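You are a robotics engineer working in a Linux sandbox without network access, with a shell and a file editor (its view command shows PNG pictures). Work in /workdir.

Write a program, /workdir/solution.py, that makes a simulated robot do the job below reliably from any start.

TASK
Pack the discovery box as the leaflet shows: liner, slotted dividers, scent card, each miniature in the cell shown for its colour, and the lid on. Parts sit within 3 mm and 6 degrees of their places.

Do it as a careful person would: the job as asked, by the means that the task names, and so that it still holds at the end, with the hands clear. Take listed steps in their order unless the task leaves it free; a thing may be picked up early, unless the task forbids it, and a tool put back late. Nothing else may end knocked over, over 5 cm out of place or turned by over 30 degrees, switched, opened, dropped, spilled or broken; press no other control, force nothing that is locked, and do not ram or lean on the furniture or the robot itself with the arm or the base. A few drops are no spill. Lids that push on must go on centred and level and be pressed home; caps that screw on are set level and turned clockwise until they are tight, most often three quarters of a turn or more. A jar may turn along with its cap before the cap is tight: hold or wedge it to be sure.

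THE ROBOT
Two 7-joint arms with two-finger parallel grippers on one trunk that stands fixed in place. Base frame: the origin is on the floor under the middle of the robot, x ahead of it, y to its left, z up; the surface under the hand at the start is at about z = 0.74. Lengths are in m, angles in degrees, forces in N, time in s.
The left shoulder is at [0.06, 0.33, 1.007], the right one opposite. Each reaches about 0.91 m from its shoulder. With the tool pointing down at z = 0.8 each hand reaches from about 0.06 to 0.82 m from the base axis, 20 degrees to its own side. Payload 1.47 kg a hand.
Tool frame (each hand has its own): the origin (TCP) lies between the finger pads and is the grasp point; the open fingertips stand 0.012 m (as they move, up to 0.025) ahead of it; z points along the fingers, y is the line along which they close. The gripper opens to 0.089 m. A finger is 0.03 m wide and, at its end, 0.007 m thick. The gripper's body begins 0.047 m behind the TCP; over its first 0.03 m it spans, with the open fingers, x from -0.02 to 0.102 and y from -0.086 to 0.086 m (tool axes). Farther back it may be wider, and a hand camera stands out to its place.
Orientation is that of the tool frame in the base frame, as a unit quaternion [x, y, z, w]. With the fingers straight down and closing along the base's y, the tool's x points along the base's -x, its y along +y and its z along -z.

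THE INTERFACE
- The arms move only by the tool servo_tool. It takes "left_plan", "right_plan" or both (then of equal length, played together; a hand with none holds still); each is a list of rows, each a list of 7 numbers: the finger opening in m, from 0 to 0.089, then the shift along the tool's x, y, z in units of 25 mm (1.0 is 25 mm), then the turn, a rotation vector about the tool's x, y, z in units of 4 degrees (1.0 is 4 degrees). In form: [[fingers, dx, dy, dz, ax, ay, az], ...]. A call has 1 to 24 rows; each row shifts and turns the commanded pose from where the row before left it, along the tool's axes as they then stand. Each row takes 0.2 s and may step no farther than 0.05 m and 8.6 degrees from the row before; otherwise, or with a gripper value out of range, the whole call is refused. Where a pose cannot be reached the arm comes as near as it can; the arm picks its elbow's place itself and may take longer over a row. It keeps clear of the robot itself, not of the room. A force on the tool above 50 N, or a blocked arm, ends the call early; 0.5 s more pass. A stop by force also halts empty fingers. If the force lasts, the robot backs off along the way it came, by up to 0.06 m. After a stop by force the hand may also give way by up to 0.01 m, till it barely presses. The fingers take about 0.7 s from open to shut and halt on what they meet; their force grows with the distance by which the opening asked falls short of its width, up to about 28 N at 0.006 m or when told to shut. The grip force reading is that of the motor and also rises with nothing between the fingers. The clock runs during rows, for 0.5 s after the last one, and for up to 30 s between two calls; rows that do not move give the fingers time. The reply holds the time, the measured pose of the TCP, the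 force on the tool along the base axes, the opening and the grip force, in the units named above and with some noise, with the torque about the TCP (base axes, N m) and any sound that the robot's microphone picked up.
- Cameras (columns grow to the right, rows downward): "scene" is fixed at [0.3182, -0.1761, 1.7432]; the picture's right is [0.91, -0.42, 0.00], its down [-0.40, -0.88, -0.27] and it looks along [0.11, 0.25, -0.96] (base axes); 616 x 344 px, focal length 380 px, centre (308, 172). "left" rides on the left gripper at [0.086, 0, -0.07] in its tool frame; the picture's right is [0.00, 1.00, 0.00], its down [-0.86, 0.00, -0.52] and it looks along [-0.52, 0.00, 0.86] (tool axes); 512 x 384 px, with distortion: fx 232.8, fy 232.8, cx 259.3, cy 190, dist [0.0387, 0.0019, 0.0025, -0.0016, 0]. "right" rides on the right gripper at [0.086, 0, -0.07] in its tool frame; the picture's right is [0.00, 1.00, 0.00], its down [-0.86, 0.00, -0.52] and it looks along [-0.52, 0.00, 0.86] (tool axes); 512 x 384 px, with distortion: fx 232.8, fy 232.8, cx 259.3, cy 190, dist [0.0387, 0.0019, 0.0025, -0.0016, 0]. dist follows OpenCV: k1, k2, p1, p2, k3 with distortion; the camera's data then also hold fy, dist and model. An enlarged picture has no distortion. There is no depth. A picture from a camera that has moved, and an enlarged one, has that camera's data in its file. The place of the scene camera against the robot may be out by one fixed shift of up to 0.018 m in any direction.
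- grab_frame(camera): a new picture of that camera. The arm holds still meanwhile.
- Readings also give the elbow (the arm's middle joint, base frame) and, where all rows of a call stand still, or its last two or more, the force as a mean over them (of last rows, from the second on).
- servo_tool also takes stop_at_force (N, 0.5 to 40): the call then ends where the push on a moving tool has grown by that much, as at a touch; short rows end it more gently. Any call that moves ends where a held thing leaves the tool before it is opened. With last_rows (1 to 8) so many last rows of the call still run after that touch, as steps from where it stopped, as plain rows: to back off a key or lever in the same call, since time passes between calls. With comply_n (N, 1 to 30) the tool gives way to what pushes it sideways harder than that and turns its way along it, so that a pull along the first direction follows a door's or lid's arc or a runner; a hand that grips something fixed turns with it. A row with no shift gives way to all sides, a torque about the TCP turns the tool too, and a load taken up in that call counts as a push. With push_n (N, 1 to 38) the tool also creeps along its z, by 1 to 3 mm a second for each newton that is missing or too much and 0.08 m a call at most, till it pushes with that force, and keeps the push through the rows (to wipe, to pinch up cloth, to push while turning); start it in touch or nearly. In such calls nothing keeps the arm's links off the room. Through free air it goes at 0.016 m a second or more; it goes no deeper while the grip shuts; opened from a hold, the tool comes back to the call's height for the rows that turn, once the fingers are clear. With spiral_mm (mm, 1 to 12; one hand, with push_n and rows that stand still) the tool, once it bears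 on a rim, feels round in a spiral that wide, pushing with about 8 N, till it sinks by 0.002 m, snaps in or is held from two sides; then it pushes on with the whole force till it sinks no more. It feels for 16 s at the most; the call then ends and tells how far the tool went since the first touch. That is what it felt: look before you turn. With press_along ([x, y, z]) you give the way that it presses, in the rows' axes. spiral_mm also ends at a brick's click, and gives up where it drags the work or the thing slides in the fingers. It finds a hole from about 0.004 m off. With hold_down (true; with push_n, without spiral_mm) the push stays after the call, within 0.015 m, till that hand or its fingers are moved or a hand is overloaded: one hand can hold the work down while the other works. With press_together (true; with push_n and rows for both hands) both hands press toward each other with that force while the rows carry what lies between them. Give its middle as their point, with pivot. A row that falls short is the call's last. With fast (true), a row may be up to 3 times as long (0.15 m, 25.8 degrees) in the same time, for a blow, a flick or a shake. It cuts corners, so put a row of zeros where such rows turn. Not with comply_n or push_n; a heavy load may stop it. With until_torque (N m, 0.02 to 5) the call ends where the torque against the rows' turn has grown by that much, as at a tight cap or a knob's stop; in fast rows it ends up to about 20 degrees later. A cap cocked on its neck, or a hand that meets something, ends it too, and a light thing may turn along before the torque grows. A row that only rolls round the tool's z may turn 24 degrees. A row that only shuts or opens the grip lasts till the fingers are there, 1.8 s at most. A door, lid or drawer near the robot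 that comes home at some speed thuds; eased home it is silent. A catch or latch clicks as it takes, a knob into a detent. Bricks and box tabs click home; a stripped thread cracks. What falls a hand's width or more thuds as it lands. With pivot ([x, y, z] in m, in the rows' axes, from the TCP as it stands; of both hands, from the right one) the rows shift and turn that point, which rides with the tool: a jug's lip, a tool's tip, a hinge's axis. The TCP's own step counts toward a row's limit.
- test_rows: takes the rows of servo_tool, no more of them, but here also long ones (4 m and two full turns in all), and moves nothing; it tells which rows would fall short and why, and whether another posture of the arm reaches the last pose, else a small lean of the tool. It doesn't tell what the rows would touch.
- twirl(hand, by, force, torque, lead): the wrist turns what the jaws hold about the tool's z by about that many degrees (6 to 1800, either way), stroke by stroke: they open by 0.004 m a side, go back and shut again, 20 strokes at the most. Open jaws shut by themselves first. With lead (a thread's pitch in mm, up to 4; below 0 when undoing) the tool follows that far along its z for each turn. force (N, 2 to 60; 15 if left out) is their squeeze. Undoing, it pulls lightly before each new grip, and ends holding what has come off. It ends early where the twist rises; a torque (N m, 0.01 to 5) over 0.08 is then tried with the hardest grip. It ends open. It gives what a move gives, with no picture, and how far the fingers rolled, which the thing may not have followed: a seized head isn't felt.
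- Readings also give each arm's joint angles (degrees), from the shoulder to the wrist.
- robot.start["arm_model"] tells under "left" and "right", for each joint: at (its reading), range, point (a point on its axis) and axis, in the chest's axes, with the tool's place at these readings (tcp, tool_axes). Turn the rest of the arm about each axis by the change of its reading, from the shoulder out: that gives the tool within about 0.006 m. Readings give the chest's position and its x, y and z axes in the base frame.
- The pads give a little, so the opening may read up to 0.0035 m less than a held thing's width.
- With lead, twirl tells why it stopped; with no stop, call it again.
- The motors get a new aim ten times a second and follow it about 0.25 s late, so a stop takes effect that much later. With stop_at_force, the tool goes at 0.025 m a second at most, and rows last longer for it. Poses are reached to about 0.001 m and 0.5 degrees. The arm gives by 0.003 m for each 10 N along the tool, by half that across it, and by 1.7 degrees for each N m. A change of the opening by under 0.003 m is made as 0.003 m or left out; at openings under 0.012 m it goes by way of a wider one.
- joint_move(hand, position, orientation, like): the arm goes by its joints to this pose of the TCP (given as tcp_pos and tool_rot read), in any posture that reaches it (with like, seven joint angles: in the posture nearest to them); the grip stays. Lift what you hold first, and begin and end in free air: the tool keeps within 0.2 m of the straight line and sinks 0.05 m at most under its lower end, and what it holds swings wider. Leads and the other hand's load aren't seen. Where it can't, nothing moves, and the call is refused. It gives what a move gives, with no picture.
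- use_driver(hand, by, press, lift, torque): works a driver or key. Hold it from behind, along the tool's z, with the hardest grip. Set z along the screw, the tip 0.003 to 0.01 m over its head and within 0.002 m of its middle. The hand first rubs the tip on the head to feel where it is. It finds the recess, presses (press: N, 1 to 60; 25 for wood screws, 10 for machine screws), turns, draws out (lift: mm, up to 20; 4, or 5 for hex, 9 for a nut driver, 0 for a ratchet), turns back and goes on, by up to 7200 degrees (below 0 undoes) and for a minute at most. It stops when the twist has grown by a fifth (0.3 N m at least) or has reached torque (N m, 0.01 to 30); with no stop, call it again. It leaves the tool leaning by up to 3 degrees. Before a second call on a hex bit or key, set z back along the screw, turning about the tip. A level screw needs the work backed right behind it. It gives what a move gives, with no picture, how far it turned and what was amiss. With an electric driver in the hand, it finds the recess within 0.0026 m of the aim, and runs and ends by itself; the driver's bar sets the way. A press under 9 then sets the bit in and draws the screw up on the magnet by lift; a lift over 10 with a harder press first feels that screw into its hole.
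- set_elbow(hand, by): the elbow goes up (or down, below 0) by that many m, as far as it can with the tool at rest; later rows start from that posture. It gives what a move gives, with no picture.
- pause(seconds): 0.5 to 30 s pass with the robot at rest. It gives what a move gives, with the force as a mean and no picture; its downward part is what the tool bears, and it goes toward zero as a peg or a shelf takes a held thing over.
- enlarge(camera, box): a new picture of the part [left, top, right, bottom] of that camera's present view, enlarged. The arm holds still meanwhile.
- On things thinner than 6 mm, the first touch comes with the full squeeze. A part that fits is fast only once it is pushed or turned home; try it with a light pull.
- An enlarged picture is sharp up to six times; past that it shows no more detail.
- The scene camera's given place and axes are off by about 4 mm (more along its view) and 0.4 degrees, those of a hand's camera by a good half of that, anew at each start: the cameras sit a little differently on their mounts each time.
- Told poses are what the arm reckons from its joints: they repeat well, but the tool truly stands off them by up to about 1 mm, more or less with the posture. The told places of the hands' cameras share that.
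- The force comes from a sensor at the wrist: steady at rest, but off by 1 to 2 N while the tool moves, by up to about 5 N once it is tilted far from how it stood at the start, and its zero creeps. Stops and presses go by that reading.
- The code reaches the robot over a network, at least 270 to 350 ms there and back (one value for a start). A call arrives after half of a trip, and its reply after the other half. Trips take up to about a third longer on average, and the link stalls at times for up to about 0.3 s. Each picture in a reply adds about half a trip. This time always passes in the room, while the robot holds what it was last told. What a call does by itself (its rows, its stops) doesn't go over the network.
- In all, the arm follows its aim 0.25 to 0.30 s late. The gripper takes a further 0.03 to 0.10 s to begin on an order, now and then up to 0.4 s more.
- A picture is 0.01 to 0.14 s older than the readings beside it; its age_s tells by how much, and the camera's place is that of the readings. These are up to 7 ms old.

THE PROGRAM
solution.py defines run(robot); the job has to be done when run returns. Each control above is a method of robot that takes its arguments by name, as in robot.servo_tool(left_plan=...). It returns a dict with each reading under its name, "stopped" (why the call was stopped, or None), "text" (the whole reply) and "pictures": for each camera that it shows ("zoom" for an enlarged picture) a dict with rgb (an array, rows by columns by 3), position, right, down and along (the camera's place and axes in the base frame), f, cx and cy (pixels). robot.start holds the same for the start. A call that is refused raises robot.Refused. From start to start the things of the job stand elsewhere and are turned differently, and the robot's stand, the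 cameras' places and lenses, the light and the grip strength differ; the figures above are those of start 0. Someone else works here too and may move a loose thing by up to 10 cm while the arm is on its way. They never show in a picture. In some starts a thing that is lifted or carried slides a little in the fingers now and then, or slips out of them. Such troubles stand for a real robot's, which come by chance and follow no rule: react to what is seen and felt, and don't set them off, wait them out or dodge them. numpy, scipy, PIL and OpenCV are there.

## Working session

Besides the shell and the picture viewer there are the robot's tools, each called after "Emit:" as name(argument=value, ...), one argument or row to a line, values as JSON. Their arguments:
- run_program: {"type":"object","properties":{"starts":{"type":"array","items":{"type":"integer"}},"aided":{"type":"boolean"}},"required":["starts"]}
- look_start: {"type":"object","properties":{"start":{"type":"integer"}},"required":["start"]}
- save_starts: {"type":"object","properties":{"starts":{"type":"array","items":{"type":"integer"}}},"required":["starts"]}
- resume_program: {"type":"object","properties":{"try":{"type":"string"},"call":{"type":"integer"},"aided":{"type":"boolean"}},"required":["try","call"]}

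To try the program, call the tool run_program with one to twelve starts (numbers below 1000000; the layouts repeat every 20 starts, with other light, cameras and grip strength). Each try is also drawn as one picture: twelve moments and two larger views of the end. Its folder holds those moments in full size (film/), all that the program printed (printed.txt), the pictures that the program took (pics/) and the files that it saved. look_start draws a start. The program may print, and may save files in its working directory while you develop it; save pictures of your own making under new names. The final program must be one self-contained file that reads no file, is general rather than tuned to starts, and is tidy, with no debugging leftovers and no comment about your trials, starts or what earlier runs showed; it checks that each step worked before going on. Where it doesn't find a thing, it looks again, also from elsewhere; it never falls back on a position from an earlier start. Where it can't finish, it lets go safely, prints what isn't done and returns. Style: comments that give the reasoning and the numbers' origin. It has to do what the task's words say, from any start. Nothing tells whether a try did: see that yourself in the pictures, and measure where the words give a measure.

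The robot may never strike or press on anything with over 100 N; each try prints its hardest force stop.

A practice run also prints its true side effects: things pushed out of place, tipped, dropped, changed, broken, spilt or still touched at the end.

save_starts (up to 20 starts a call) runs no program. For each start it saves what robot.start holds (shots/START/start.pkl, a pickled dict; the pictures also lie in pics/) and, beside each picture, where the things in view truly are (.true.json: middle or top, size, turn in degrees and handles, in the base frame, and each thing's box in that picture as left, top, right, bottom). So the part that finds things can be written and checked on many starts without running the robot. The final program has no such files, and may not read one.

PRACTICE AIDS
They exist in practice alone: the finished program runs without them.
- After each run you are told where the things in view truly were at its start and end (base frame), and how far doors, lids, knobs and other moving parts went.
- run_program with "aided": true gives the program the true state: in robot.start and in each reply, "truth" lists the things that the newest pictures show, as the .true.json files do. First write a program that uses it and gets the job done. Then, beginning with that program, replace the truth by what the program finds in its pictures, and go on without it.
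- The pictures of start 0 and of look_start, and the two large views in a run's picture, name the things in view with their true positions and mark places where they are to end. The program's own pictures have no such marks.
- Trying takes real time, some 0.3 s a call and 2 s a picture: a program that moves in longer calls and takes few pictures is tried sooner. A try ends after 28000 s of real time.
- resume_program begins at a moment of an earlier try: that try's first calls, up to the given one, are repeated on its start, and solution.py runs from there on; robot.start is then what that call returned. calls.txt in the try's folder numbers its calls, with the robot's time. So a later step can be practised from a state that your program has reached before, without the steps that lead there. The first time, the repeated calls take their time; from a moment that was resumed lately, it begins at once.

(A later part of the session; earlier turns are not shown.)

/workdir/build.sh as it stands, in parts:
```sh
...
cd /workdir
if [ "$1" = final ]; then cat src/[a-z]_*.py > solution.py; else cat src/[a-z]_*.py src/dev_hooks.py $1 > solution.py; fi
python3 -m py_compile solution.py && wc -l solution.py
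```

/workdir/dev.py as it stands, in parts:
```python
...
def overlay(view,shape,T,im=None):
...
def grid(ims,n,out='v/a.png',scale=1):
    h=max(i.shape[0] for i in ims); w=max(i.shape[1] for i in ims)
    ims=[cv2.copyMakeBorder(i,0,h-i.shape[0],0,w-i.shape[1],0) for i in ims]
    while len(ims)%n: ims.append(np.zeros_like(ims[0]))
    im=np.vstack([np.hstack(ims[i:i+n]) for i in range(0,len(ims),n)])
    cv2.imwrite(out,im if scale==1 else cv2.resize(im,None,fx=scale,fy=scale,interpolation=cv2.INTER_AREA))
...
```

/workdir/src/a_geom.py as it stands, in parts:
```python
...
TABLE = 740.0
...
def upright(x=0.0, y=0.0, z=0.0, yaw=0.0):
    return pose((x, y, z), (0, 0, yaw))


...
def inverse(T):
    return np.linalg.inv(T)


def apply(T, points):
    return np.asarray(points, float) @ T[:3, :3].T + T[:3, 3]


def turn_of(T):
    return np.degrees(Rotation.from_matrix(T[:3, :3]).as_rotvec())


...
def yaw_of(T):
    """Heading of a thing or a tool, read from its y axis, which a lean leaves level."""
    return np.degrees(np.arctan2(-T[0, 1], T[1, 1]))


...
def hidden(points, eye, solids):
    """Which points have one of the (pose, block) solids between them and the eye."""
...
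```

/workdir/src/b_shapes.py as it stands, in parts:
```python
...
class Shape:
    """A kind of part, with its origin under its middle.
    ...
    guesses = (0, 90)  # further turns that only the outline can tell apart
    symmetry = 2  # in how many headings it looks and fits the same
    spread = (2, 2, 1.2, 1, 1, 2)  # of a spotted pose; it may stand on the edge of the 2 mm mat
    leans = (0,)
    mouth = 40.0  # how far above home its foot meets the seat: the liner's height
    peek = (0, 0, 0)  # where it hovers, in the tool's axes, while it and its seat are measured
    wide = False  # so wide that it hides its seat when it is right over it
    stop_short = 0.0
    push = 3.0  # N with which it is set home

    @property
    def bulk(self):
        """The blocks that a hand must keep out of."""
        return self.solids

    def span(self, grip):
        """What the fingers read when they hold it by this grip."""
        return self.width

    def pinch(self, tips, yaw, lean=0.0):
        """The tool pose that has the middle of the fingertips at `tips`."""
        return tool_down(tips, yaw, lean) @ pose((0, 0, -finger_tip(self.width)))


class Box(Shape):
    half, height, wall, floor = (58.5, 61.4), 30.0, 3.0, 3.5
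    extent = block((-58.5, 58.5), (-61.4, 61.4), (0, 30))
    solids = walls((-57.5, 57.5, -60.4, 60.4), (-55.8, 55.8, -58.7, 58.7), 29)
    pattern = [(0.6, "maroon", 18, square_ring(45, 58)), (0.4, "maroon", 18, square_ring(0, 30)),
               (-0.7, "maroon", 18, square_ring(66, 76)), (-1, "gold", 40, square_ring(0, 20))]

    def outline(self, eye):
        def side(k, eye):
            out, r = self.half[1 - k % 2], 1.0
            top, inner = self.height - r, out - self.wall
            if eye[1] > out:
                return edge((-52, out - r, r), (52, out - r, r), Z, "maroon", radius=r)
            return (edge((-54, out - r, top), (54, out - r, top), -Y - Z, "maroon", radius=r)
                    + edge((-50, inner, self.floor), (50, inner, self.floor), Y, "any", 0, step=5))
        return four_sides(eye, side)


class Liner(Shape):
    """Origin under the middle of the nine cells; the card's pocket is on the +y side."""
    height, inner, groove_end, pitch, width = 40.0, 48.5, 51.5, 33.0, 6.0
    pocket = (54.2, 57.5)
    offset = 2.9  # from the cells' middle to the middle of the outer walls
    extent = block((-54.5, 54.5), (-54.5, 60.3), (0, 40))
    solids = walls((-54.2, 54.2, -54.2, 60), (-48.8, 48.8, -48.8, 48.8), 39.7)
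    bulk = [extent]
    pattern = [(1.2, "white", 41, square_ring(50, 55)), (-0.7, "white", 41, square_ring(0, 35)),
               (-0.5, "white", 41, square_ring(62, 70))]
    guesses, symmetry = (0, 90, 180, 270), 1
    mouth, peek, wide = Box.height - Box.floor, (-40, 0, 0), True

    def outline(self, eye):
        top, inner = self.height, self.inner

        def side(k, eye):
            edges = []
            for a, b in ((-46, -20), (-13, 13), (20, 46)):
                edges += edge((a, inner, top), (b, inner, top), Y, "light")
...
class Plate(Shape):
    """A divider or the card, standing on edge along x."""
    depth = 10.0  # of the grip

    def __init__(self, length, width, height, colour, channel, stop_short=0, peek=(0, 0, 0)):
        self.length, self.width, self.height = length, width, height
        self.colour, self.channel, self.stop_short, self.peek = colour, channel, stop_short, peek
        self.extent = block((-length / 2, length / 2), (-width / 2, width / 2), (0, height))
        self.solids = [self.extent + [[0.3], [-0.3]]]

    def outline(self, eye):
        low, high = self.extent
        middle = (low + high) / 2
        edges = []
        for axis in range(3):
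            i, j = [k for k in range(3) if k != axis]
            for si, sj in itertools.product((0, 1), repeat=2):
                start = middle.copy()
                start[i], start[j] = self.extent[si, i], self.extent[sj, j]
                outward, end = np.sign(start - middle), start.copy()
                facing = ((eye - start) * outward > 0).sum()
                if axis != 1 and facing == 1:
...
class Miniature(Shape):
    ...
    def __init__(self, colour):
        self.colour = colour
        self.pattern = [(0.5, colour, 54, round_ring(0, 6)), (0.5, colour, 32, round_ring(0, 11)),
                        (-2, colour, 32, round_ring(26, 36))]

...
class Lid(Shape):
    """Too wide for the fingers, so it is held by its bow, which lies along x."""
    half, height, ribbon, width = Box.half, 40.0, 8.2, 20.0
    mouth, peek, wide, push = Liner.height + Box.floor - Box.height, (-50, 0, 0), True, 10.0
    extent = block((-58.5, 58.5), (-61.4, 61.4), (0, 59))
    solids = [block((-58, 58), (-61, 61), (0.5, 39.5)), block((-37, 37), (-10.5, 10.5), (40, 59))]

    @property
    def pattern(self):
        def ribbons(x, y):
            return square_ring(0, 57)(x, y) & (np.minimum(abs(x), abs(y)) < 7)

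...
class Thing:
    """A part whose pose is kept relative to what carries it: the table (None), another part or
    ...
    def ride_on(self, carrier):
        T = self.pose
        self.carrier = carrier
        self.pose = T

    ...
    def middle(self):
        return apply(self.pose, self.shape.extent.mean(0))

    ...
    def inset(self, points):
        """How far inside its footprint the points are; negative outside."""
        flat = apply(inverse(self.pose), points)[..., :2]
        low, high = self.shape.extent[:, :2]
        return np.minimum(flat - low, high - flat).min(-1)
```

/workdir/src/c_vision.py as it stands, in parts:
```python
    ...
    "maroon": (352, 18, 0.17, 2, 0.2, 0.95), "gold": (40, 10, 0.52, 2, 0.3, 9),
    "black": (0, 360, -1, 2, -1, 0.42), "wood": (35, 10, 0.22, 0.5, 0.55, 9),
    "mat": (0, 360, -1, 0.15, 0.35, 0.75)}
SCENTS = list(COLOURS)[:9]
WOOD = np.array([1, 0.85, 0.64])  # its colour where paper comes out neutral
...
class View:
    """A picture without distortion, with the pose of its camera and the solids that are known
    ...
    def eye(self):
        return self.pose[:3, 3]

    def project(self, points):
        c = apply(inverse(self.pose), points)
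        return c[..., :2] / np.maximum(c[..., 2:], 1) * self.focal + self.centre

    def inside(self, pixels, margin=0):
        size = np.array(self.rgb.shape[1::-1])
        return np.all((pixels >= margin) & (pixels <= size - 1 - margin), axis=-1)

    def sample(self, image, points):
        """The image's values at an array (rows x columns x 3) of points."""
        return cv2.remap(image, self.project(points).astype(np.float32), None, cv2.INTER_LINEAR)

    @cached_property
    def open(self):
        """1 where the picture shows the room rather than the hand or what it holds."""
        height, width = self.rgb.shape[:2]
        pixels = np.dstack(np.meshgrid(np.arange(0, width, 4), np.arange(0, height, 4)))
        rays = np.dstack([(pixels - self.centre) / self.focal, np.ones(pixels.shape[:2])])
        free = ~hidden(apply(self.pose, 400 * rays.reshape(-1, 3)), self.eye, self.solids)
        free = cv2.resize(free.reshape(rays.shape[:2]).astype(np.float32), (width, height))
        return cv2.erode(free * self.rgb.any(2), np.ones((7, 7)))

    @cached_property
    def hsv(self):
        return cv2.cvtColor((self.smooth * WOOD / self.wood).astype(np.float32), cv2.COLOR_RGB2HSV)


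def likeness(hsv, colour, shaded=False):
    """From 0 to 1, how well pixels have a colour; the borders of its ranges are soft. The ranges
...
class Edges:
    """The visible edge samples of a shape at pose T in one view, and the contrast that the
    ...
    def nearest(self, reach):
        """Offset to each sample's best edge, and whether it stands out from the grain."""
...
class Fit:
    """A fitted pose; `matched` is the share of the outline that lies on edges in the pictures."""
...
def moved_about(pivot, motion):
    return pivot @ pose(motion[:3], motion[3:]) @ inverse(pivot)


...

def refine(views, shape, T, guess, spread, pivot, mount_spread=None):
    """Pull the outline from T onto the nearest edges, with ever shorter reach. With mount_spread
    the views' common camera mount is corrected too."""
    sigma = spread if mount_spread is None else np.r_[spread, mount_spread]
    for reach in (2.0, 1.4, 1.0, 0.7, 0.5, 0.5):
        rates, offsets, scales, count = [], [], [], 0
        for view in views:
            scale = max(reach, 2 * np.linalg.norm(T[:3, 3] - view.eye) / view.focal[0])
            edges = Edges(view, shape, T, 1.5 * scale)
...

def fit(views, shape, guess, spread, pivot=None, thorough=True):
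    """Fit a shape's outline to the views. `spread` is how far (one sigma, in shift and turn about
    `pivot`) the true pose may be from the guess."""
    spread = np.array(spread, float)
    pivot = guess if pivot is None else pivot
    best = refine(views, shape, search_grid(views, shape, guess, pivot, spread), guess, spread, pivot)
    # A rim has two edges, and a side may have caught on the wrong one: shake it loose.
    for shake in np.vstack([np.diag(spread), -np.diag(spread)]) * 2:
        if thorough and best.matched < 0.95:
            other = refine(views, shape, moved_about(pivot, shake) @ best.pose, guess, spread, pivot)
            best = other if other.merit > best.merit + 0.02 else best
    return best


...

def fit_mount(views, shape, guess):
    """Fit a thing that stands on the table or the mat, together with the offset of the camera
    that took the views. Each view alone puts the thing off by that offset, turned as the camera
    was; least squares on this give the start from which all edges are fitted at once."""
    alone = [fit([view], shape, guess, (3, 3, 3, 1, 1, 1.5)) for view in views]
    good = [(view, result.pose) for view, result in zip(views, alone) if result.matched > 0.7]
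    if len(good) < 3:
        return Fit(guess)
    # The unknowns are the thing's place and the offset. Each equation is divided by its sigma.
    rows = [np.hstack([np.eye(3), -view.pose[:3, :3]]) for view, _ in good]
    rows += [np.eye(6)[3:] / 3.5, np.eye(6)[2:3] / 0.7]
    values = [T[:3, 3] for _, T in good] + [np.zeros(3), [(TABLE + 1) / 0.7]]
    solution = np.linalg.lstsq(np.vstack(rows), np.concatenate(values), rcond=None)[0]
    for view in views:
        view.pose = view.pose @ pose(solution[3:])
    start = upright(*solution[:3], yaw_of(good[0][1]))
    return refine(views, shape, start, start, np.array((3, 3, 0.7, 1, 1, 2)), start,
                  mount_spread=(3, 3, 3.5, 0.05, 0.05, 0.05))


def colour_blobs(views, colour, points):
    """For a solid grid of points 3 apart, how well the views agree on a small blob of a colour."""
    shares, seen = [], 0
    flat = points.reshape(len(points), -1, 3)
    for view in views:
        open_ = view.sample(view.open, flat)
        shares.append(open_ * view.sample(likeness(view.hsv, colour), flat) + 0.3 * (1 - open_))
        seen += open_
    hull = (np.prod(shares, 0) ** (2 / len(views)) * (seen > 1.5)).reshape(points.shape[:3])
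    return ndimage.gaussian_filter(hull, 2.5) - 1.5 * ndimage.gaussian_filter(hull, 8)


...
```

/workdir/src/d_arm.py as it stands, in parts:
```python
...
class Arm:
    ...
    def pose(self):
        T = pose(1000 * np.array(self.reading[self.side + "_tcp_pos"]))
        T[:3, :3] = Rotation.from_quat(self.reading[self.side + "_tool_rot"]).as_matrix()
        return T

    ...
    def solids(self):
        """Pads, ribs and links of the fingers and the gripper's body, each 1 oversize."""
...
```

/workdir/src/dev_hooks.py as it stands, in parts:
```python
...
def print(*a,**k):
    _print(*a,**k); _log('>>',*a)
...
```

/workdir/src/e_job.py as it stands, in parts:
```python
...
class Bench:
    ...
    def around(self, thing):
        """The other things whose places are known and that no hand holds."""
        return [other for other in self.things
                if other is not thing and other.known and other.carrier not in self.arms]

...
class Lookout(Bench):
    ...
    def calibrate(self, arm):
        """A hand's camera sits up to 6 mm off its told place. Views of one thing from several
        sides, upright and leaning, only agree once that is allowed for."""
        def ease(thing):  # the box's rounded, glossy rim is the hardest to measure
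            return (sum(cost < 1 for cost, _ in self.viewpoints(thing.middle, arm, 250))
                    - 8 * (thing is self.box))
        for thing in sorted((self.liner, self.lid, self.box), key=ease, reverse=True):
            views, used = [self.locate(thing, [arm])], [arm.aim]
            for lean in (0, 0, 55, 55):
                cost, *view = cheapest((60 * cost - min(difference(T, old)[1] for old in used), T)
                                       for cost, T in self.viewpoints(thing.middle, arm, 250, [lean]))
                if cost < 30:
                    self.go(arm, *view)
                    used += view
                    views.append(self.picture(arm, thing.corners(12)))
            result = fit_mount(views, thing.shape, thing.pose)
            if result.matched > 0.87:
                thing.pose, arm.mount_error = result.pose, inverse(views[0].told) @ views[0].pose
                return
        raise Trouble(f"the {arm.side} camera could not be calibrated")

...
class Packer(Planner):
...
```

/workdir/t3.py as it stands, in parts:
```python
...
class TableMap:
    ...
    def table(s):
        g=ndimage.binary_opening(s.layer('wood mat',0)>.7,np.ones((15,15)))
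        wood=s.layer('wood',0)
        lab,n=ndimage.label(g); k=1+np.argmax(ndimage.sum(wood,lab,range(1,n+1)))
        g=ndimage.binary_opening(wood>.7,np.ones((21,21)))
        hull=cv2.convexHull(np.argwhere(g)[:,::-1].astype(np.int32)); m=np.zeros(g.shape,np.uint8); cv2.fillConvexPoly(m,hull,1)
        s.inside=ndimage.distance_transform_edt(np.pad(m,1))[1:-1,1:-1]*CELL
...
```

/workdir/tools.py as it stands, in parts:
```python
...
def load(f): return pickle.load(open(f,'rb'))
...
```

View /workdir/v/a.png

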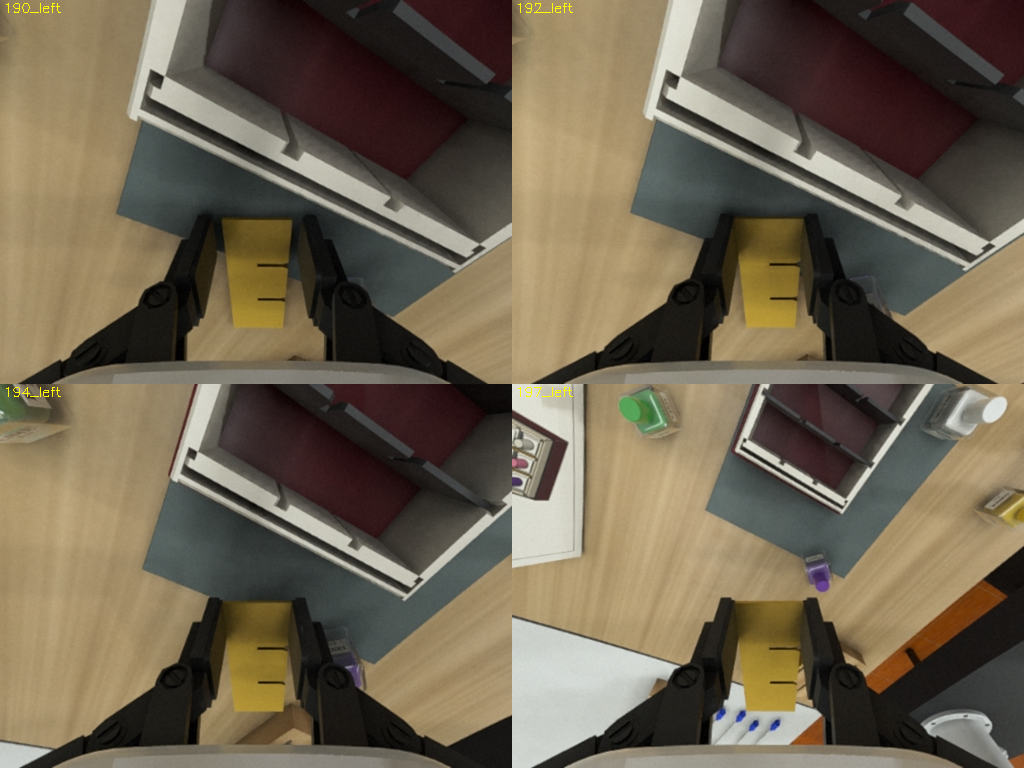

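```bash
cd /workdir && cat >> dev.py <<'EOF'
def load_views(ws):
    vs=[]
    for w in ws:
        T=w['told']; pic=dict(rgb=cv2.imdecode(w['rgb'],1),f=w['focal'][0],fy=w['focal'][1],cx=w['centre'][0],cy=w['centre'][1],position=T[:3,3]/1000,right=T[:3,0],down=T[:3,1],along=T[:3,2])
        v=View(pic,solids=w['solids'],wood=w.get('wood',180*WOOD)); v.pose=w['pose'].copy(); vs.append(v)
    return vs
def load_plate(f):
    d=pickle.load(open(f,'rb'))
    p=Packer(type('R',(),dict(start=pickle.load(open('shots/0/start.pkl','rb')))))
    p.table=Thing('table',Shape(),d['table'][0]); p.table.shape.extent=d['table'][1]; p.bare=d['bare']
    by={t.name:t for t in p.things}
    for t in p.things: t.carrier=None; t.local=d['things'][t.name][0] if t.name in d['things'] else None
    for n,(T,c) in d['things'].items():
        if c: by[n].ride_on(by[c])
    p.base=p.liner; d['wide']=load_views(d['wide']); d['close']=load_views(d['close'])
    return p,by[d['name']],d
EOF
cat > t24.py <<'EOF'
from dev import *
ims=[]
for f in sorted(glob.glob('runs/017*/plate*.pkl')):
    p,th,d=load_plate(f)
    for v in d['close'][:2]:
        im=v.rgb[:,:,::-1].copy(); cv2.putText(im,f[14:17]+f[-5],(5,25),0,0.8,(0,255,255),2); ims.append(im)
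grid(ims,4,scale=0.75)
EOF
python3 t24.py
```

```text
(no output)
```

View /workdir/v/a.png

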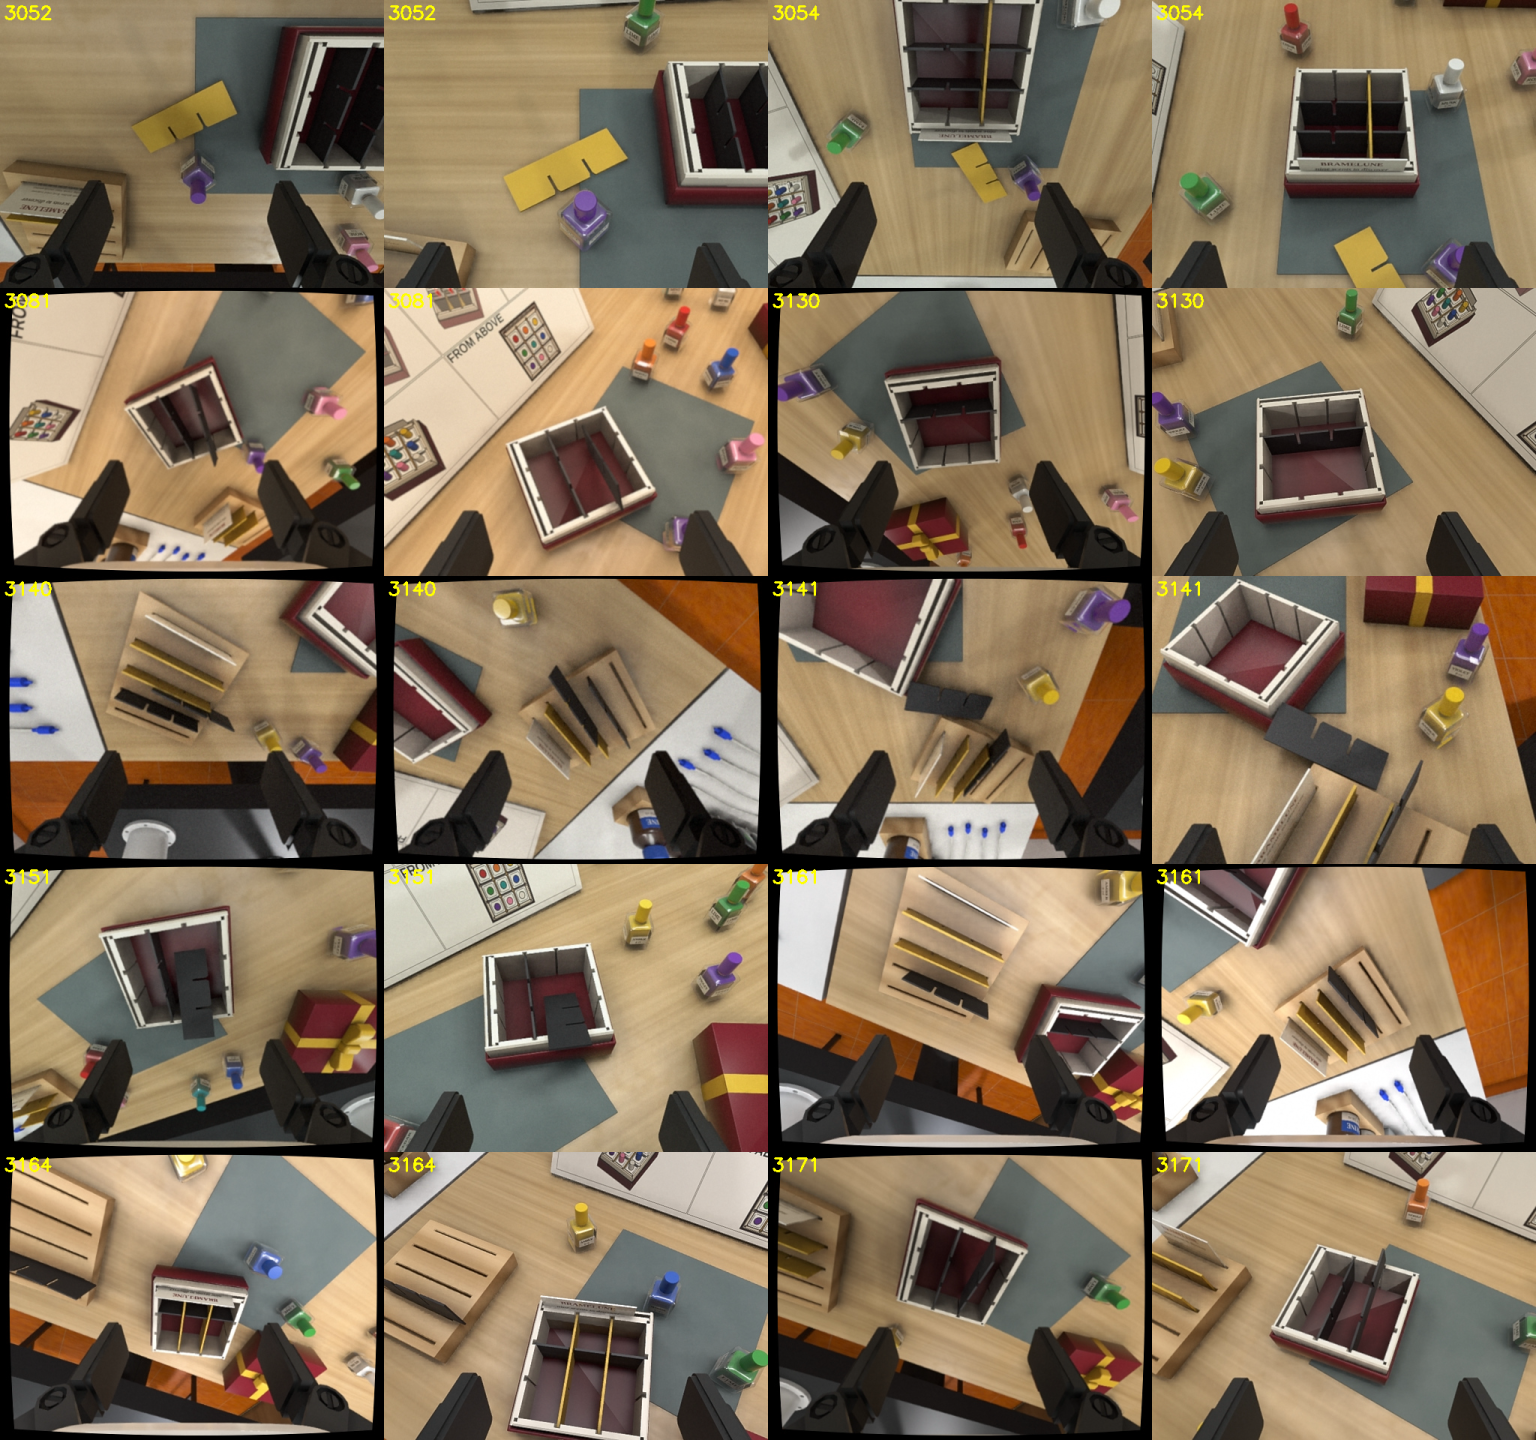

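```bash
cd /workdir && cat > t24.py <<'EOF'
from dev import *
ims=[]
for f in sorted(glob.glob('runs/017*/plate[01].pkl')):
    if f[14:17]+f[-5] in('3130','3140'): continue
    p,th,d=load_plate(f)
    for v in d['close'][1:2]:
        c=v.project(1000*np.array(d['truth']['centre'])).astype(int); x=np.clip(c[0]-110,0,292); y=np.clip(c[1]-110,0,164)
        h,s,val=np.moveaxis(v.hsv,-1,0)
        for im in (np.clip(v.rgb[:,:,::-1]*1.5,0,255).astype(np.uint8),cv2.applyColorMap(np.clip(s*400,0,255).astype(np.uint8),cv2.COLORMAP_TURBO),cv2.applyColorMap(np.clip(val*320,0,255).astype(np.uint8),cv2.COLORMAP_TURBO)):
            ims.append(im[y:y+220,x:x+220])
bar=cv2.applyColorMap(np.tile(np.linspace(0,255,220).astype(np.uint8),(220,1)),cv2.COLORMAP_TURBO)
for k in range(1,8): cv2.putText(bar,str(k),(int(k*0.1*400/255*220)-5,50),0,0.5,(255,255,255),2); cv2.putText(bar,str(k),(int(k*0.1*320/255*220)-5,150),0,0.5,(0,0,0),2)
grid(ims+[bar],6)
EOF
python3 t24.py
```

```text
(no output)
```

View /workdir/v/a.png

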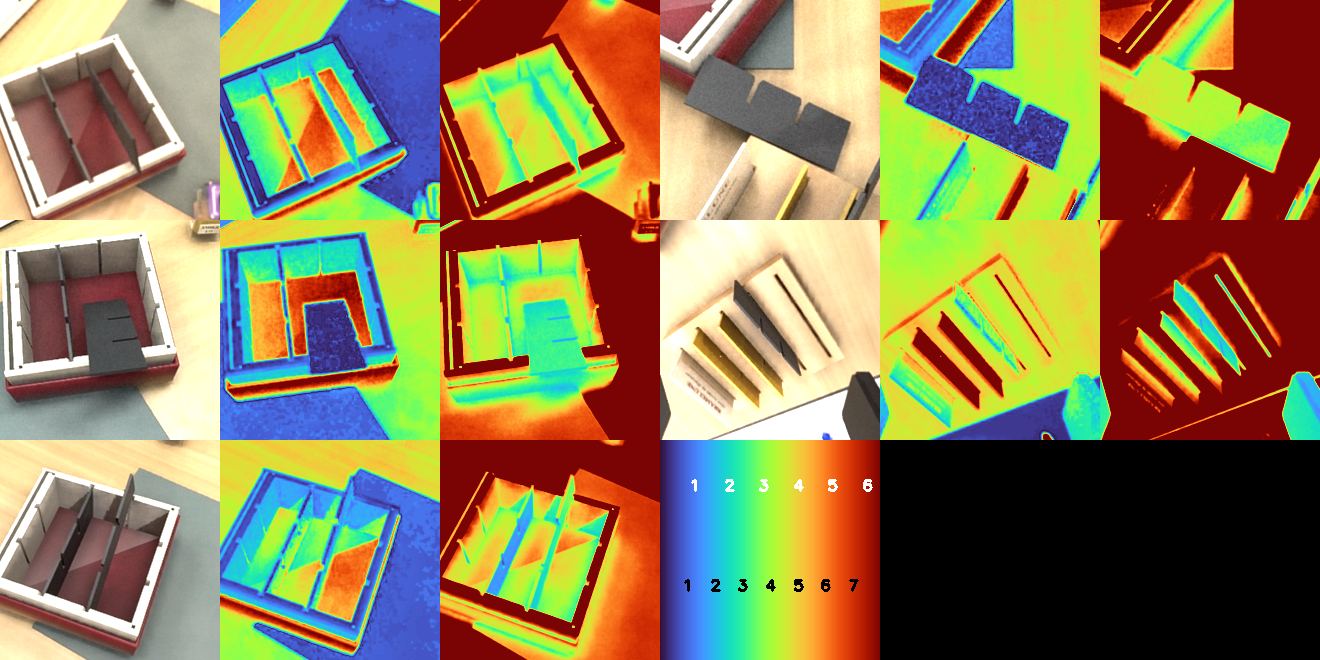

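```bash
cd /workdir && python3 - <<'EOF'
import re
def sub(f,a,b):
    s=open(f).read(); assert s.count(a)==1,(f,a,s.count(a)); open(f,'w').write(s.replace(a,b))
V='src/c_vision.py'; S='src/b_shapes.py'; J='src/e_job.py'; A='src/d_arm.py'
s=open(V).read()
# ---- calibration by least squares alone
i=s.index('def refine('); j=s.index('def fit(views')
s=s[:i]+'''def refine(views, shape, T, guess, spread, pivot):
    """Pull the outline from T onto the nearest edges, with ever shorter reach."""
    for reach in (2.0, 1.4, 1.0, 0.7, 0.5, 0.5):
        rates, offsets, scales, count = [], [], [], 0
        for view in views:
            scale = max(reach, 2 * np.linalg.norm(T[:3, 3] - view.eye) / view.focal[0])
            edges = Edges(view, shape, T, 1.5 * scale)
            count += edges.count
            if edges.count:
                offset, found = edges.nearest(scale)
                rates.append(edges.rates(pivot)[found])
                offsets.append(offset[found])
                scales.append(np.full(found.sum(), scale))
        if count < 8:
            return Fit(guess)
        J, offset, scale = np.vstack(rates), np.concatenate(offsets), np.concatenate(scales)
        so_far = inverse(pivot) @ T @ inverse(guess) @ pivot
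        state, motion = np.r_[so_far[:3, 3], turn_of(so_far)], np.zeros(6)
        for _ in range(4):
            # Neighbouring samples err together, so each counts as good to 0.7 only.
            weight = 1 / (0.7 * (1 + (2 * (offset - J @ motion) / scale) ** 2)) ** 2
            motion = np.linalg.solve(J.T @ (J * weight[:, None]) + np.diag(spread ** -2.0),
                                     J.T @ (weight * offset) - state / spread ** 2)
        T = moved_about(pivot, motion) @ T
    return Fit(T, np.sum(np.abs(offset - J @ motion) < 0.6 * scale) / count, count / len(views))


'''+s[j:]
i=s.index('def fit_mount('); j=s.index('def colour_blobs')
s=s[:i]+'''def fit_mount(views, shape, guess):
    """The offset of the camera that took the views of a thing on the table or the mat, and the
    thing's place; None if they disagree. Each view alone puts the thing off by that offset,
    turned as the camera was."""
    alone = [fit([view], shape, guess, (3, 3, 3, 1, 1, 1.5)) for view in views]
    good = [(view, result.pose) for view, result in zip(views, alone) if result.matched > 0.8]
    if len(good) < 4:
        return None
    # Least squares for the place and the offset; each equation is divided by its sigma.
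    rows = [np.hstack([np.eye(3), -view.pose[:3, :3]]) for view, _ in good]
    rows = np.vstack(rows + [np.eye(6)[3:] / 3.5, np.eye(6)[2:3] / 0.7])
    values = np.concatenate([T[:3, 3] for _, T in good] + [np.zeros(3), [(TABLE + 1) / 0.7]])
    solution = np.linalg.lstsq(rows, values, rcond=None)[0]
    if np.abs(rows @ solution - values)[:-4].max() > 2:
        return None
    return pose(solution[3:]), upright(*solution[:3], yaw_of(good[0][1]))


'''+s[j:]
s+='''

class ColourSpace:
    """A solid grid that tells how well the views agree on a colour at each point: up to 0.4 for
    it, down to -0.6 against it, and 0 where the `things` hide the point or have that colour too."""

    def __init__(self, views, low, high, cell, things):
        self.views, self.low, self.cell, self.things = views, np.array(low), cell, things
        axes = [np.arange(a, b, cell) for a, b in zip(low, high)]
        self.points = np.stack(np.meshgrid(*axes, indexing="ij"), -1)
        self.solids = [solid for thing in things for solid in thing.solids()]
        flat = self.points.reshape(-1, 3)
        self.clear = [~hidden(flat, view.eye, self.solids) for view in views]
        self.free = flat[:, 2] > TABLE - cell
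        for T, (low, high) in self.solids:
            local = apply(inverse(T), flat)
            self.free &= np.maximum(low - local, local - high).max(1) > -1.5

    @cache
    def layer(self, colour):
        alike = [(thing.pose, solid + [[-1.5], [1.5]]) for thing in self.things
                 if colour in thing.shape.colours for solid in thing.shape.bulk]
        rows, total = self.points.reshape(len(self.points), -1, 3), 0
        for view, clear in zip(self.views, self.clear):
            telling = view.sample(view.unhidden(view.solids + alike), rows).ravel() * clear
            total += telling * (view.sample(likeness(view.hsv, colour, True), rows).ravel() - 0.6)
        return np.where(self.free, total / len(self.views), -0.6)

    def scores(self, shape, R, places):
        """How well a shape's marks fit, for arrays of turns and of places of its middle."""
        total, size = 0, self.points.shape[:3]
        for weight, colour, marks in shape.marks:
            points = (marks - shape.extent.mean(0)) @ R.transpose(0, 2, 1) + places[:, None]
            cells = np.moveaxis(((points - self.low) / self.cell + 0.5).astype(int), -1, 0)
            total += weight * self.layer(colour)[np.ravel_multi_index(cells, size, "clip")].mean(1)
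        return np.where(R[:, 2, 2] < shape.least_upright, -1, total)

    def search(self, shape):
        """The likeliest poses of a shape, as (score, pose). Random attitudes are hung on points
        of its first colour; the best of them then climb by ever smaller random steps."""
        chance = np.random.default_rng(0)
        _, colour, marks = shape.marks[0]
        odds = np.maximum(self.layer(colour), 1e-3) ** 3
        R = Rotation.from_quat(chance.normal(size=(60000, 4))).as_matrix()
        places = (chance.choice(self.points.reshape(-1, 3), len(R), p=odds / odds.sum())
                  - np.einsum("nij,nj->ni", R, chance.choice(marks, len(R)) - shape.extent.mean(0)))
        best = np.argsort(-self.scores(shape, R, places))[:150]
        for step in np.geomspace(10, 0.7, 30):
            steps = chance.normal(0, step, (150, 40, 6)) * (chance.random((150, 40, 6)) < 0.5)
            steps[:, 0] = 0
            steps = steps.reshape(-1, 6)
            R = np.repeat(R[best], 40, 0) @ Rotation.from_rotvec(np.radians(steps[:, 3:])).as_matrix()
            places = np.repeat(places[best], 40, 0) + steps[:, :3]
            scores = self.scores(shape, R, places)
            best = scores.reshape(150, 40).argmax(1) + 40 * np.arange(150)
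        found = []
        for k in best[np.argsort(-scores[best])]:
            T = pose(places[k], turn_of(R[k])) @ pose(-shape.extent.mean(0))
            if not any(np.linalg.norm(places[k] - apply(other, shape.extent.mean(0))) < 6
                       for _, other in found):
                found.append((scores[k], T))
        return found
'''
open(V,'w').write(s)
sub(V,'''    @cached_property
    def open(self):
        """1 where the picture shows the room rather than the hand or what it holds."""
        height''','''    @cached_property
    def open(self):
        """1 where the picture shows the room rather than the hand or what it holds."""
        return cv2.erode(self.unhidden(self.solids), np.ones((5, 5)))

    def unhidden(self, solids):
        """1 where the picture shows none of the solids."""
        height''')
sub(V,'''        free = ~hidden(apply(self.pose, 400 * rays.reshape(-1, 3)), self.eye, self.solids)
        free = cv2.resize(free.reshape(rays.shape[:2]).astype(np.float32), (width, height))
        return cv2.erode(free * self.rgb.any(2), np.ones((7, 7)))''','''        free = ~hidden(apply(self.pose, 600 * rays.reshape(-1, 3)), self.eye, solids)
        free = cv2.resize(free.reshape(rays.shape[:2]).astype(np.float32), (width, height))
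        return cv2.erode(free * self.rgb.any(2), np.ones((3, 3)))''')
sub(V,'np.arange(0, width, 4), np.arange(0, height, 4)))','np.arange(1, width, 3), np.arange(1, height, 3)))')
sub(V,'''"black": (0, 360, -1, 2, -1, 0.42), "wood": (35, 10, 0.22, 0.5, 0.55, 9),
''','''"black": (0, 360, -1, 2, -1, 0.42), "charcoal": (0, 360, -1, 0.28, -1, 0.45),
    "wood": (35, 10, 0.22, 0.5, 0.55, 9), ''')
sub(J,'''            result = fit_mount(views, thing.shape, thing.pose)
            if result.matched > 0.87:
                thing.pose, arm.mount_error = result.pose, inverse(views[0].told) @ views[0].pose
                return
''','''            result = fit_mount(views, thing.shape, thing.pose)
            if result:
                arm.mount_error, thing.pose = result
                return
''')
sub(S,'''    push = 3.0  # N with which it is set home
''','''    push = 3.0  # N with which it is set home
    colours = ()  # those that could be taken for another part's
    least_upright = 0.5  # cosine of the tilt up to which it is sought after a fall

    @cached_property
    def marks(self):
        """The pattern as (weight, colour, points), to try it in any attitude."""
        x, y = np.random.default_rng(0).uniform(-80, 80, (2, 3000))
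        return [(weight, colour, np.c_[x, y, np.full(len(x), height)][region(x, y)][:40])
                for weight, colour, height, region in self.pattern]
''')
sub(S,'''    depth = 10.0  # of the grip
''','''    depth = 10.0  # of the grip
    least_upright = 0.0
''')
sub(S,'''        self.solids = [self.extent + [[0.3], [-0.3]]]
''','''        self.solids = [self.extent + [[0.3], [-0.3]]]
        self.colours = ["charcoal" if colour == "black" else colour]

    @cached_property
    def marks(self):
        """Its colour all over its face, and another one 4 beyond its edges."""
        def grid(margin):
            x, z = np.meshgrid(np.linspace(-1, 1, 13) * (self.length / 2 + margin),
                               np.linspace(-margin, self.height + margin, 5))
            return np.dstack([x, 0 * x, z])
        rim = np.vstack([grid(4)[[0, -1]].reshape(-1, 3), grid(4)[:, [0, -1]].reshape(-1, 3)])
        return [(1, *self.colours, grid(-2.5).reshape(-1, 3)), (-0.4, *self.colours, rim)]
''')
sub(S,'''    guesses, symmetry = (0, 90, 180, 270), 1
''','''    guesses, symmetry, colours = (0, 90, 180, 270), 1, ["white"]
''')
sub(S,'''    bulk = [extent]
''','')
sub(S,'''        self.colour = colour
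        self.pattern''','''        self.colour = colour
        self.colours = [colour, "gold"] if colour in ("yellow", "orange") else [colour]
        self.pattern''')
sub(S,'''    half, height, ribbon, width = Box.half, 40.0, 8.2, 20.0
''','''    half, height, ribbon, width, colours = Box.half, 40.0, 8.2, 20.0, ["gold", "maroon"]
''')
sub(S,'''    half, height, wall, floor = (58.5, 61.4), 30.0, 3.0, 3.5
''','''    half, height, wall, floor = (58.5, 61.4), 30.0, 3.0, 3.5
''')
EOF
cat > t25.py <<'EOF'
from dev import *
def one(f):
    p,th,d=load_plate(f); sh=th.shape; t=time.process_time()
    c=d['last'][:3,3]; things=p.around(th)
    sp=ColourSpace(d['wide'],(c[0]-190,c[1]-190,TABLE-8),(c[0]+190,c[1]+190,TABLE+100),4,things)
    r=sp.search(sh); t1=time.process_time()-t
    tr=1000*np.array(d['truth']['centre']); mid=lambda T:apply(T,sh.extent.mean(0))
    out=f"{f[14:17]}{f[-5]} {t1:.0f}s wide "+' '.join(f'{s:.2f}/{np.linalg.norm(mid(T)-tr):.0f}' for s,T in r[:4])
    c=mid(r[0][1]); t=time.process_time()
    sp=ColourSpace(d['close'],(c[0]-75,c[1]-75,TABLE-6),(c[0]+75,c[1]+75,TABLE+110),2,things); r=sp.search(sh)
    out+=f" {time.process_time()-t:.0f}s close "
    for v in d['close']: v.solids+=sp.solids
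    fs=[]
    for s,T in r[:4]:
        g=fit(d['close'],sh,T,(1.5,1.5,1.5,4,2,2),T@pose(sh.extent.mean(0))); fs.append(g)
        out+=f' {s:.2f}/{np.linalg.norm(mid(T)-tr):.0f}>{g.matched:.2f}/{np.linalg.norm(mid(g.pose)-tr):.0f}'
    g=max(fs,key=lambda g:g.merit); ims=[]
    for v in d['close']:
        c=v.project(tr).astype(int); x=np.clip(c[0]-110,0,292); y=np.clip(c[1]-110,0,164); ims.append(overlay(v,sh,g.pose)[y:y+220,x:x+220])
    return out,ims
import multiprocessing as mp
rs=mp.Pool(2).map(one,sorted(glob.glob('runs/017*/plate*.pkl')))
for o,_ in rs: print(o)
grid([i for _,ims in rs for i in ims],6)
EOF
OMP_NUM_THREADS=1 python3 t25.py
```

```text
3052 5s wide 0.61/2 0.58/5 0.55/6 0.51/12 6s close  0.64/2>0.99/2 0.54/6>0.98/1 0.53/6>0.98/1 0.53/11>0.57/16
3054 5s wide 0.42/236 0.42/231 0.41/245 0.41/220 6s close  0.27/204>0.34/205 0.24/213>0.27/215 0.24/113>0.22/111 0.24/207>0.53/211
3081 5s wide 0.42/129 0.41/104 0.41/120 0.37/91 6s close  0.40/8>0.80/1 0.39/6>0.81/2 0.33/13>0.78/1 0.30/4>0.62/7
3130 5s wide 0.37/129 0.37/137 0.35/65 0.34/122 6s close  0.38/106>0.26/101 0.35/7>0.94/3 0.33/7>0.89/3 0.32/69>0.30/70
3140 5s wide 0.36/212 0.32/143 0.31/140 0.30/140 6s close  0.38/312>0.20/315 0.37/316>0.30/321 0.37/294>0.14/292 0.36/315>0.17/314
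3141 5s wide 0.51/2 0.44/9 0.44/9 0.43/12 6s close  0.55/4>0.73/2 0.52/3>0.76/2 0.46/9>0.37/12 0.45/11>0.62/4
3151 5s wide 0.54/4 0.50/4 0.46/8 0.46/10 6s close  0.57/2>0.90/1 0.50/10>0.89/1 0.48/13>0.40/12 0.45/8>0.90/1
3161 5s wide 0.30/193 0.30/194 0.30/186 0.29/202 6s close  0.23/261>0.58/247 0.23/276>0.31/274 0.22/228>0.38/227 0.22/290>0.12/288
3164 4s wide 0.51/162 0.47/163 0.47/126 0.46/162 5s close  0.41/152>0.17/153 0.37/159>0.15/156 0.36/151>0.18/150 0.36/121>0.25/123
3171 5s wide 0.38/3 0.36/12 0.35/10 0.34/11 6s close  0.46/4>0.92/2 0.44/3>0.91/2 0.37/17>0.67/14 0.36/10>0.90/2
```

```bash
cd /workdir && cat > ed.py <<'EOF'
V='src/c_vision.py'; S='src/b_shapes.py'; J='src/e_job.py'; A='src/d_arm.py'; G='src/a_geom.py'; H='src/dev_hooks.py'
def sub(f,a,b):
    s=open(f).read(); assert s.count(a)==1,(f,a[:60],s.count(a)); open(f,'w').write(s.replace(a,b))
def between(f,a,b,new):
    s=open(f).read(); assert s.count(a)==1,(f,a,s.count(a)); i=s.index(a); j=len(s) if b is None else s.index(b,i+1); open(f,'w').write(s[:i]+new+s[j:])
EOF
python3 - <<'EOF'
from ed import *
between(V,'class ColourSpace:','    def scores(self, shape, R, places)','''class ColourSpace:
    """A solid grid that tells how well the views agree on a colour at each point: up to 0.4 for
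    it and down to -0.6 against it. A view has no say where the `things` hide the point, and none
    in favour where the colour may be theirs or lie beyond what is `on_table`."""

    def __init__(self, views, middle, radius, cell, things, on_table):
        self.views, self.cell, self.things, self.layers = views, cell, things, {}
        self.low = np.r_[middle[:2] - radius, TABLE - 2.5 * cell]
        axes = map(np.arange, self.low, (*middle[:2] + radius, TABLE + 110), 3 * [cell])
        self.points = np.stack(np.meshgrid(*axes, indexing="ij"), -1)
        self.solids = [solid for thing in things for solid in thing.solids()]
        flat = self.points.reshape(-1, 3)
        self.clear = [~hidden(flat, view.eye, self.solids) for view in views]
        self.plain = [on_table(view.eye + (flat - view.eye) * (TABLE - view.eye[2])
                               / (flat[:, 2:] - view.eye[2])) for view in views]
        self.free = (flat[:, 2] > TABLE - cell) & on_table(flat)
        for T, (low, high) in self.solids:
            local = apply(inverse(T), flat)
            self.free &= np.maximum(low - local, local - high).max(1) > -1.5

    def layer(self, colour):
        if colour not in self.layers:
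            alike = [(thing.pose, solid + [[-1], [1]]) for thing in self.things
                     if colour in thing.shape.colours for solid in thing.shape.bulk]
            rows, total = self.points.reshape(len(self.points), -1, 3), 0
            for view, clear, plain in zip(self.views, self.clear, self.plain):
                shown, telling, like = (view.sample(image, rows).ravel() for image in (
                    view.open, view.unhidden(alike), likeness(view.hsv, colour, True)))
                total += clear * shown * np.minimum(like - 0.6, 0.4 * plain * telling)
            self.layers[colour] = np.where(self.free, total / len(self.views), -0.6)
        return self.layers[colour]

''')
sub(S,'(-0.4, *self.colours, rim)','(-0.7, *self.colours, rim)')
EOF
cat > t25.py <<'EOF'
from dev import *
def one(f):
    p,th,d=load_plate(f); sh=th.shape; t=time.process_time()
    c=d['last'][:3,3]; things=p.around(th); on=lambda q:(p.table.inset(q)>0)&(p.leaflet.inset(q)<0)
    sp=ColourSpace(d['wide'],c,190,4,things,on)
    r=sp.search(sh); t1=time.process_time()-t
    tr=1000*np.array(d['truth']['centre']); mid=lambda T:apply(T,sh.extent.mean(0))
    for v in d['wide']: v.solids+=sp.solids
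    def rate(vs,r):
        fs=[]; out=''
        for s,T in r[:5]:
            g=fit(vs,sh,T,(2,2,2,5,2,2),T@pose(sh.extent.mean(0)),thorough=False); fs.append(g)
            s2=sp.scores(sh,g.pose[None,:3,:3],mid(g.pose)[None])[0]
            out+=f' {s:.2f}/{np.linalg.norm(mid(T)-tr):.0f}>{g.matched:.2f},{s2:.2f}/{np.linalg.norm(mid(g.pose)-tr):.0f}'
        return fs,out
    out=f"{f[14:17]}{f[-5]} {t1:.0f}s wide "+rate(d['wide'],r)[1]
    sp=ColourSpace(d['close'],tr+(5,-5,0),75,2,things,on); r=sp.search(sh)
    for v in d['close']: v.solids+=sp.solids
    fs,o=rate(d['close'],r); out+="\n       close "+o
    g=max(fs,key=lambda g:g.merit); ims=[]
    for v in d['close']:
        c=v.project(tr).astype(int); x=np.clip(c[0]-110,0,292); y=np.clip(c[1]-110,0,164); ims.append(overlay(v,sh,g.pose)[y:y+220,x:x+220])
    return out,ims
import multiprocessing as mp
rs=mp.Pool(2).map(one,sorted(glob.glob('runs/017*/plate*.pkl')))
for o,_ in rs: print(o)
grid([i for _,ims in rs for i in ims],6)
EOF
OMP_NUM_THREADS=1 python3 t25.py
```

```text
3052 6s wide  0.79/1>1.00,-1.00/2 0.75/5>0.99,-1.00/2 0.70/7>1.00,0.74/2 0.68/12>1.00,-1.00/2 0.68/7>0.98,0.68/1
       close  0.81/2>0.98,-1.00/2 0.72/5>0.98,0.80/2 0.69/10>0.60,0.59/10 0.67/10>0.98,0.79/1 0.67/5>0.90,0.81/1
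3054 5s wide  0.30/233>0.53,-1.00/234 0.30/236>0.60,0.05/235 0.28/238>0.28,-1.00/235 0.27/224>0.28,0.16/226 0.26/261>0.24,-0.04/261
       close  0.50/104>0.27,0.43/101 0.50/99>0.22,0.43/99 0.49/119>0.19,0.42/122 0.49/98>0.34,-1.00/96 0.49/134>0.34,0.42/130
3081 6s wide  0.43/108>0.20,-1.00/108 0.42/8>0.50,0.31/8 0.41/100>0.26,-1.00/97 0.39/99>0.25,0.26/99 0.36/14>0.70,0.20/10
       close  0.49/7>0.77,0.38/1 0.45/11>0.54,0.32/8 0.41/17>0.42,0.21/19 0.40/11>0.36,0.32/12 0.38/12>0.57,0.31/12
3130 5s wide  0.51/65>0.61,0.28/62 0.46/67>0.54,0.23/63 0.45/52>0.76,0.26/50 0.45/54>0.63,0.11/51 0.45/64>0.71,0.20/62
       close  0.44/6>0.85,0.19/2 0.42/60>0.23,0.21/57 0.41/53>0.49,0.20/50 0.39/57>0.35,0.22/50 0.38/7>0.89,0.16/3
3140 6s wide  0.41/239>0.56,0.14/239 0.40/233>0.85,0.21/226 0.39/246>0.97,0.15/238 0.39/230>0.59,0.04/231 0.37/191>0.58,0.15/190
       close  0.47/5>0.95,0.29/2 0.46/5>0.80,0.32/3 0.38/11>0.69,0.29/8 0.37/26>0.40,0.28/24 0.36/18>0.56,0.20/19
3141 5s wide  0.68/4>0.89,-1.00/2 0.65/4>0.89,-1.00/2 0.61/11>0.59,0.47/11 0.61/4>0.88,-1.00/2 0.60/12>0.43,0.44/13
       close  0.71/3>0.74,0.67/2 0.62/5>0.31,0.52/6 0.62/8>0.38,0.41/10 0.61/8>0.45,-1.00/4 0.61/6>0.61,-1.00/7
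3151 5s wide  0.67/2>0.87,0.63/1 0.60/6>0.86,-1.00/1 0.58/8>0.87,0.63/1 0.57/5>0.52,0.56/3 0.52/25>0.40,0.28/31
       close  0.71/1>0.90,-1.00/1 0.61/9>0.53,0.54/9 0.60/7>0.42,0.58/6 0.59/13>0.42,0.56/15 0.56/21>0.27,0.37/25
3161 5s wide  0.33/230>0.82,0.12/233 0.33/225>0.60,0.04/224 0.33/232>0.53,0.17/235 0.32/231>0.71,0.20/234 0.31/235>0.62,0.00/241
       close  0.34/14>0.51,0.01/14 0.34/8>0.47,0.21/8 0.32/8>0.56,0.15/11 0.27/4>0.98,0.15/1 0.25/14>0.58,0.12/12
3164 5s wide  0.68/128>0.39,-1.00/129 0.64/117>0.33,0.47/114 0.64/178>0.19,-1.00/178 0.63/160>0.20,0.28/170 0.62/128>0.38,-1.00/129
       close  0.39/137>0.20,0.20/135 0.35/108>0.12,0.24/107 0.35/114>0.09,0.24/115 0.35/116>0.44,-1.00/116 0.34/92>0.13,0.25/97
3171 5s wide  0.45/2>0.65,0.26/11 0.44/16>0.62,0.30/19 0.44/12>0.71,0.28/5 0.43/24>0.61,0.20/26 0.42/10>0.55,0.31/11
       close  0.57/2>0.93,0.46/2 0.51/8>0.78,0.44/3 0.50/119>0.30,0.27/120 0.44/20>0.58,0.35/19 0.42/27>0.56,0.35/21
```

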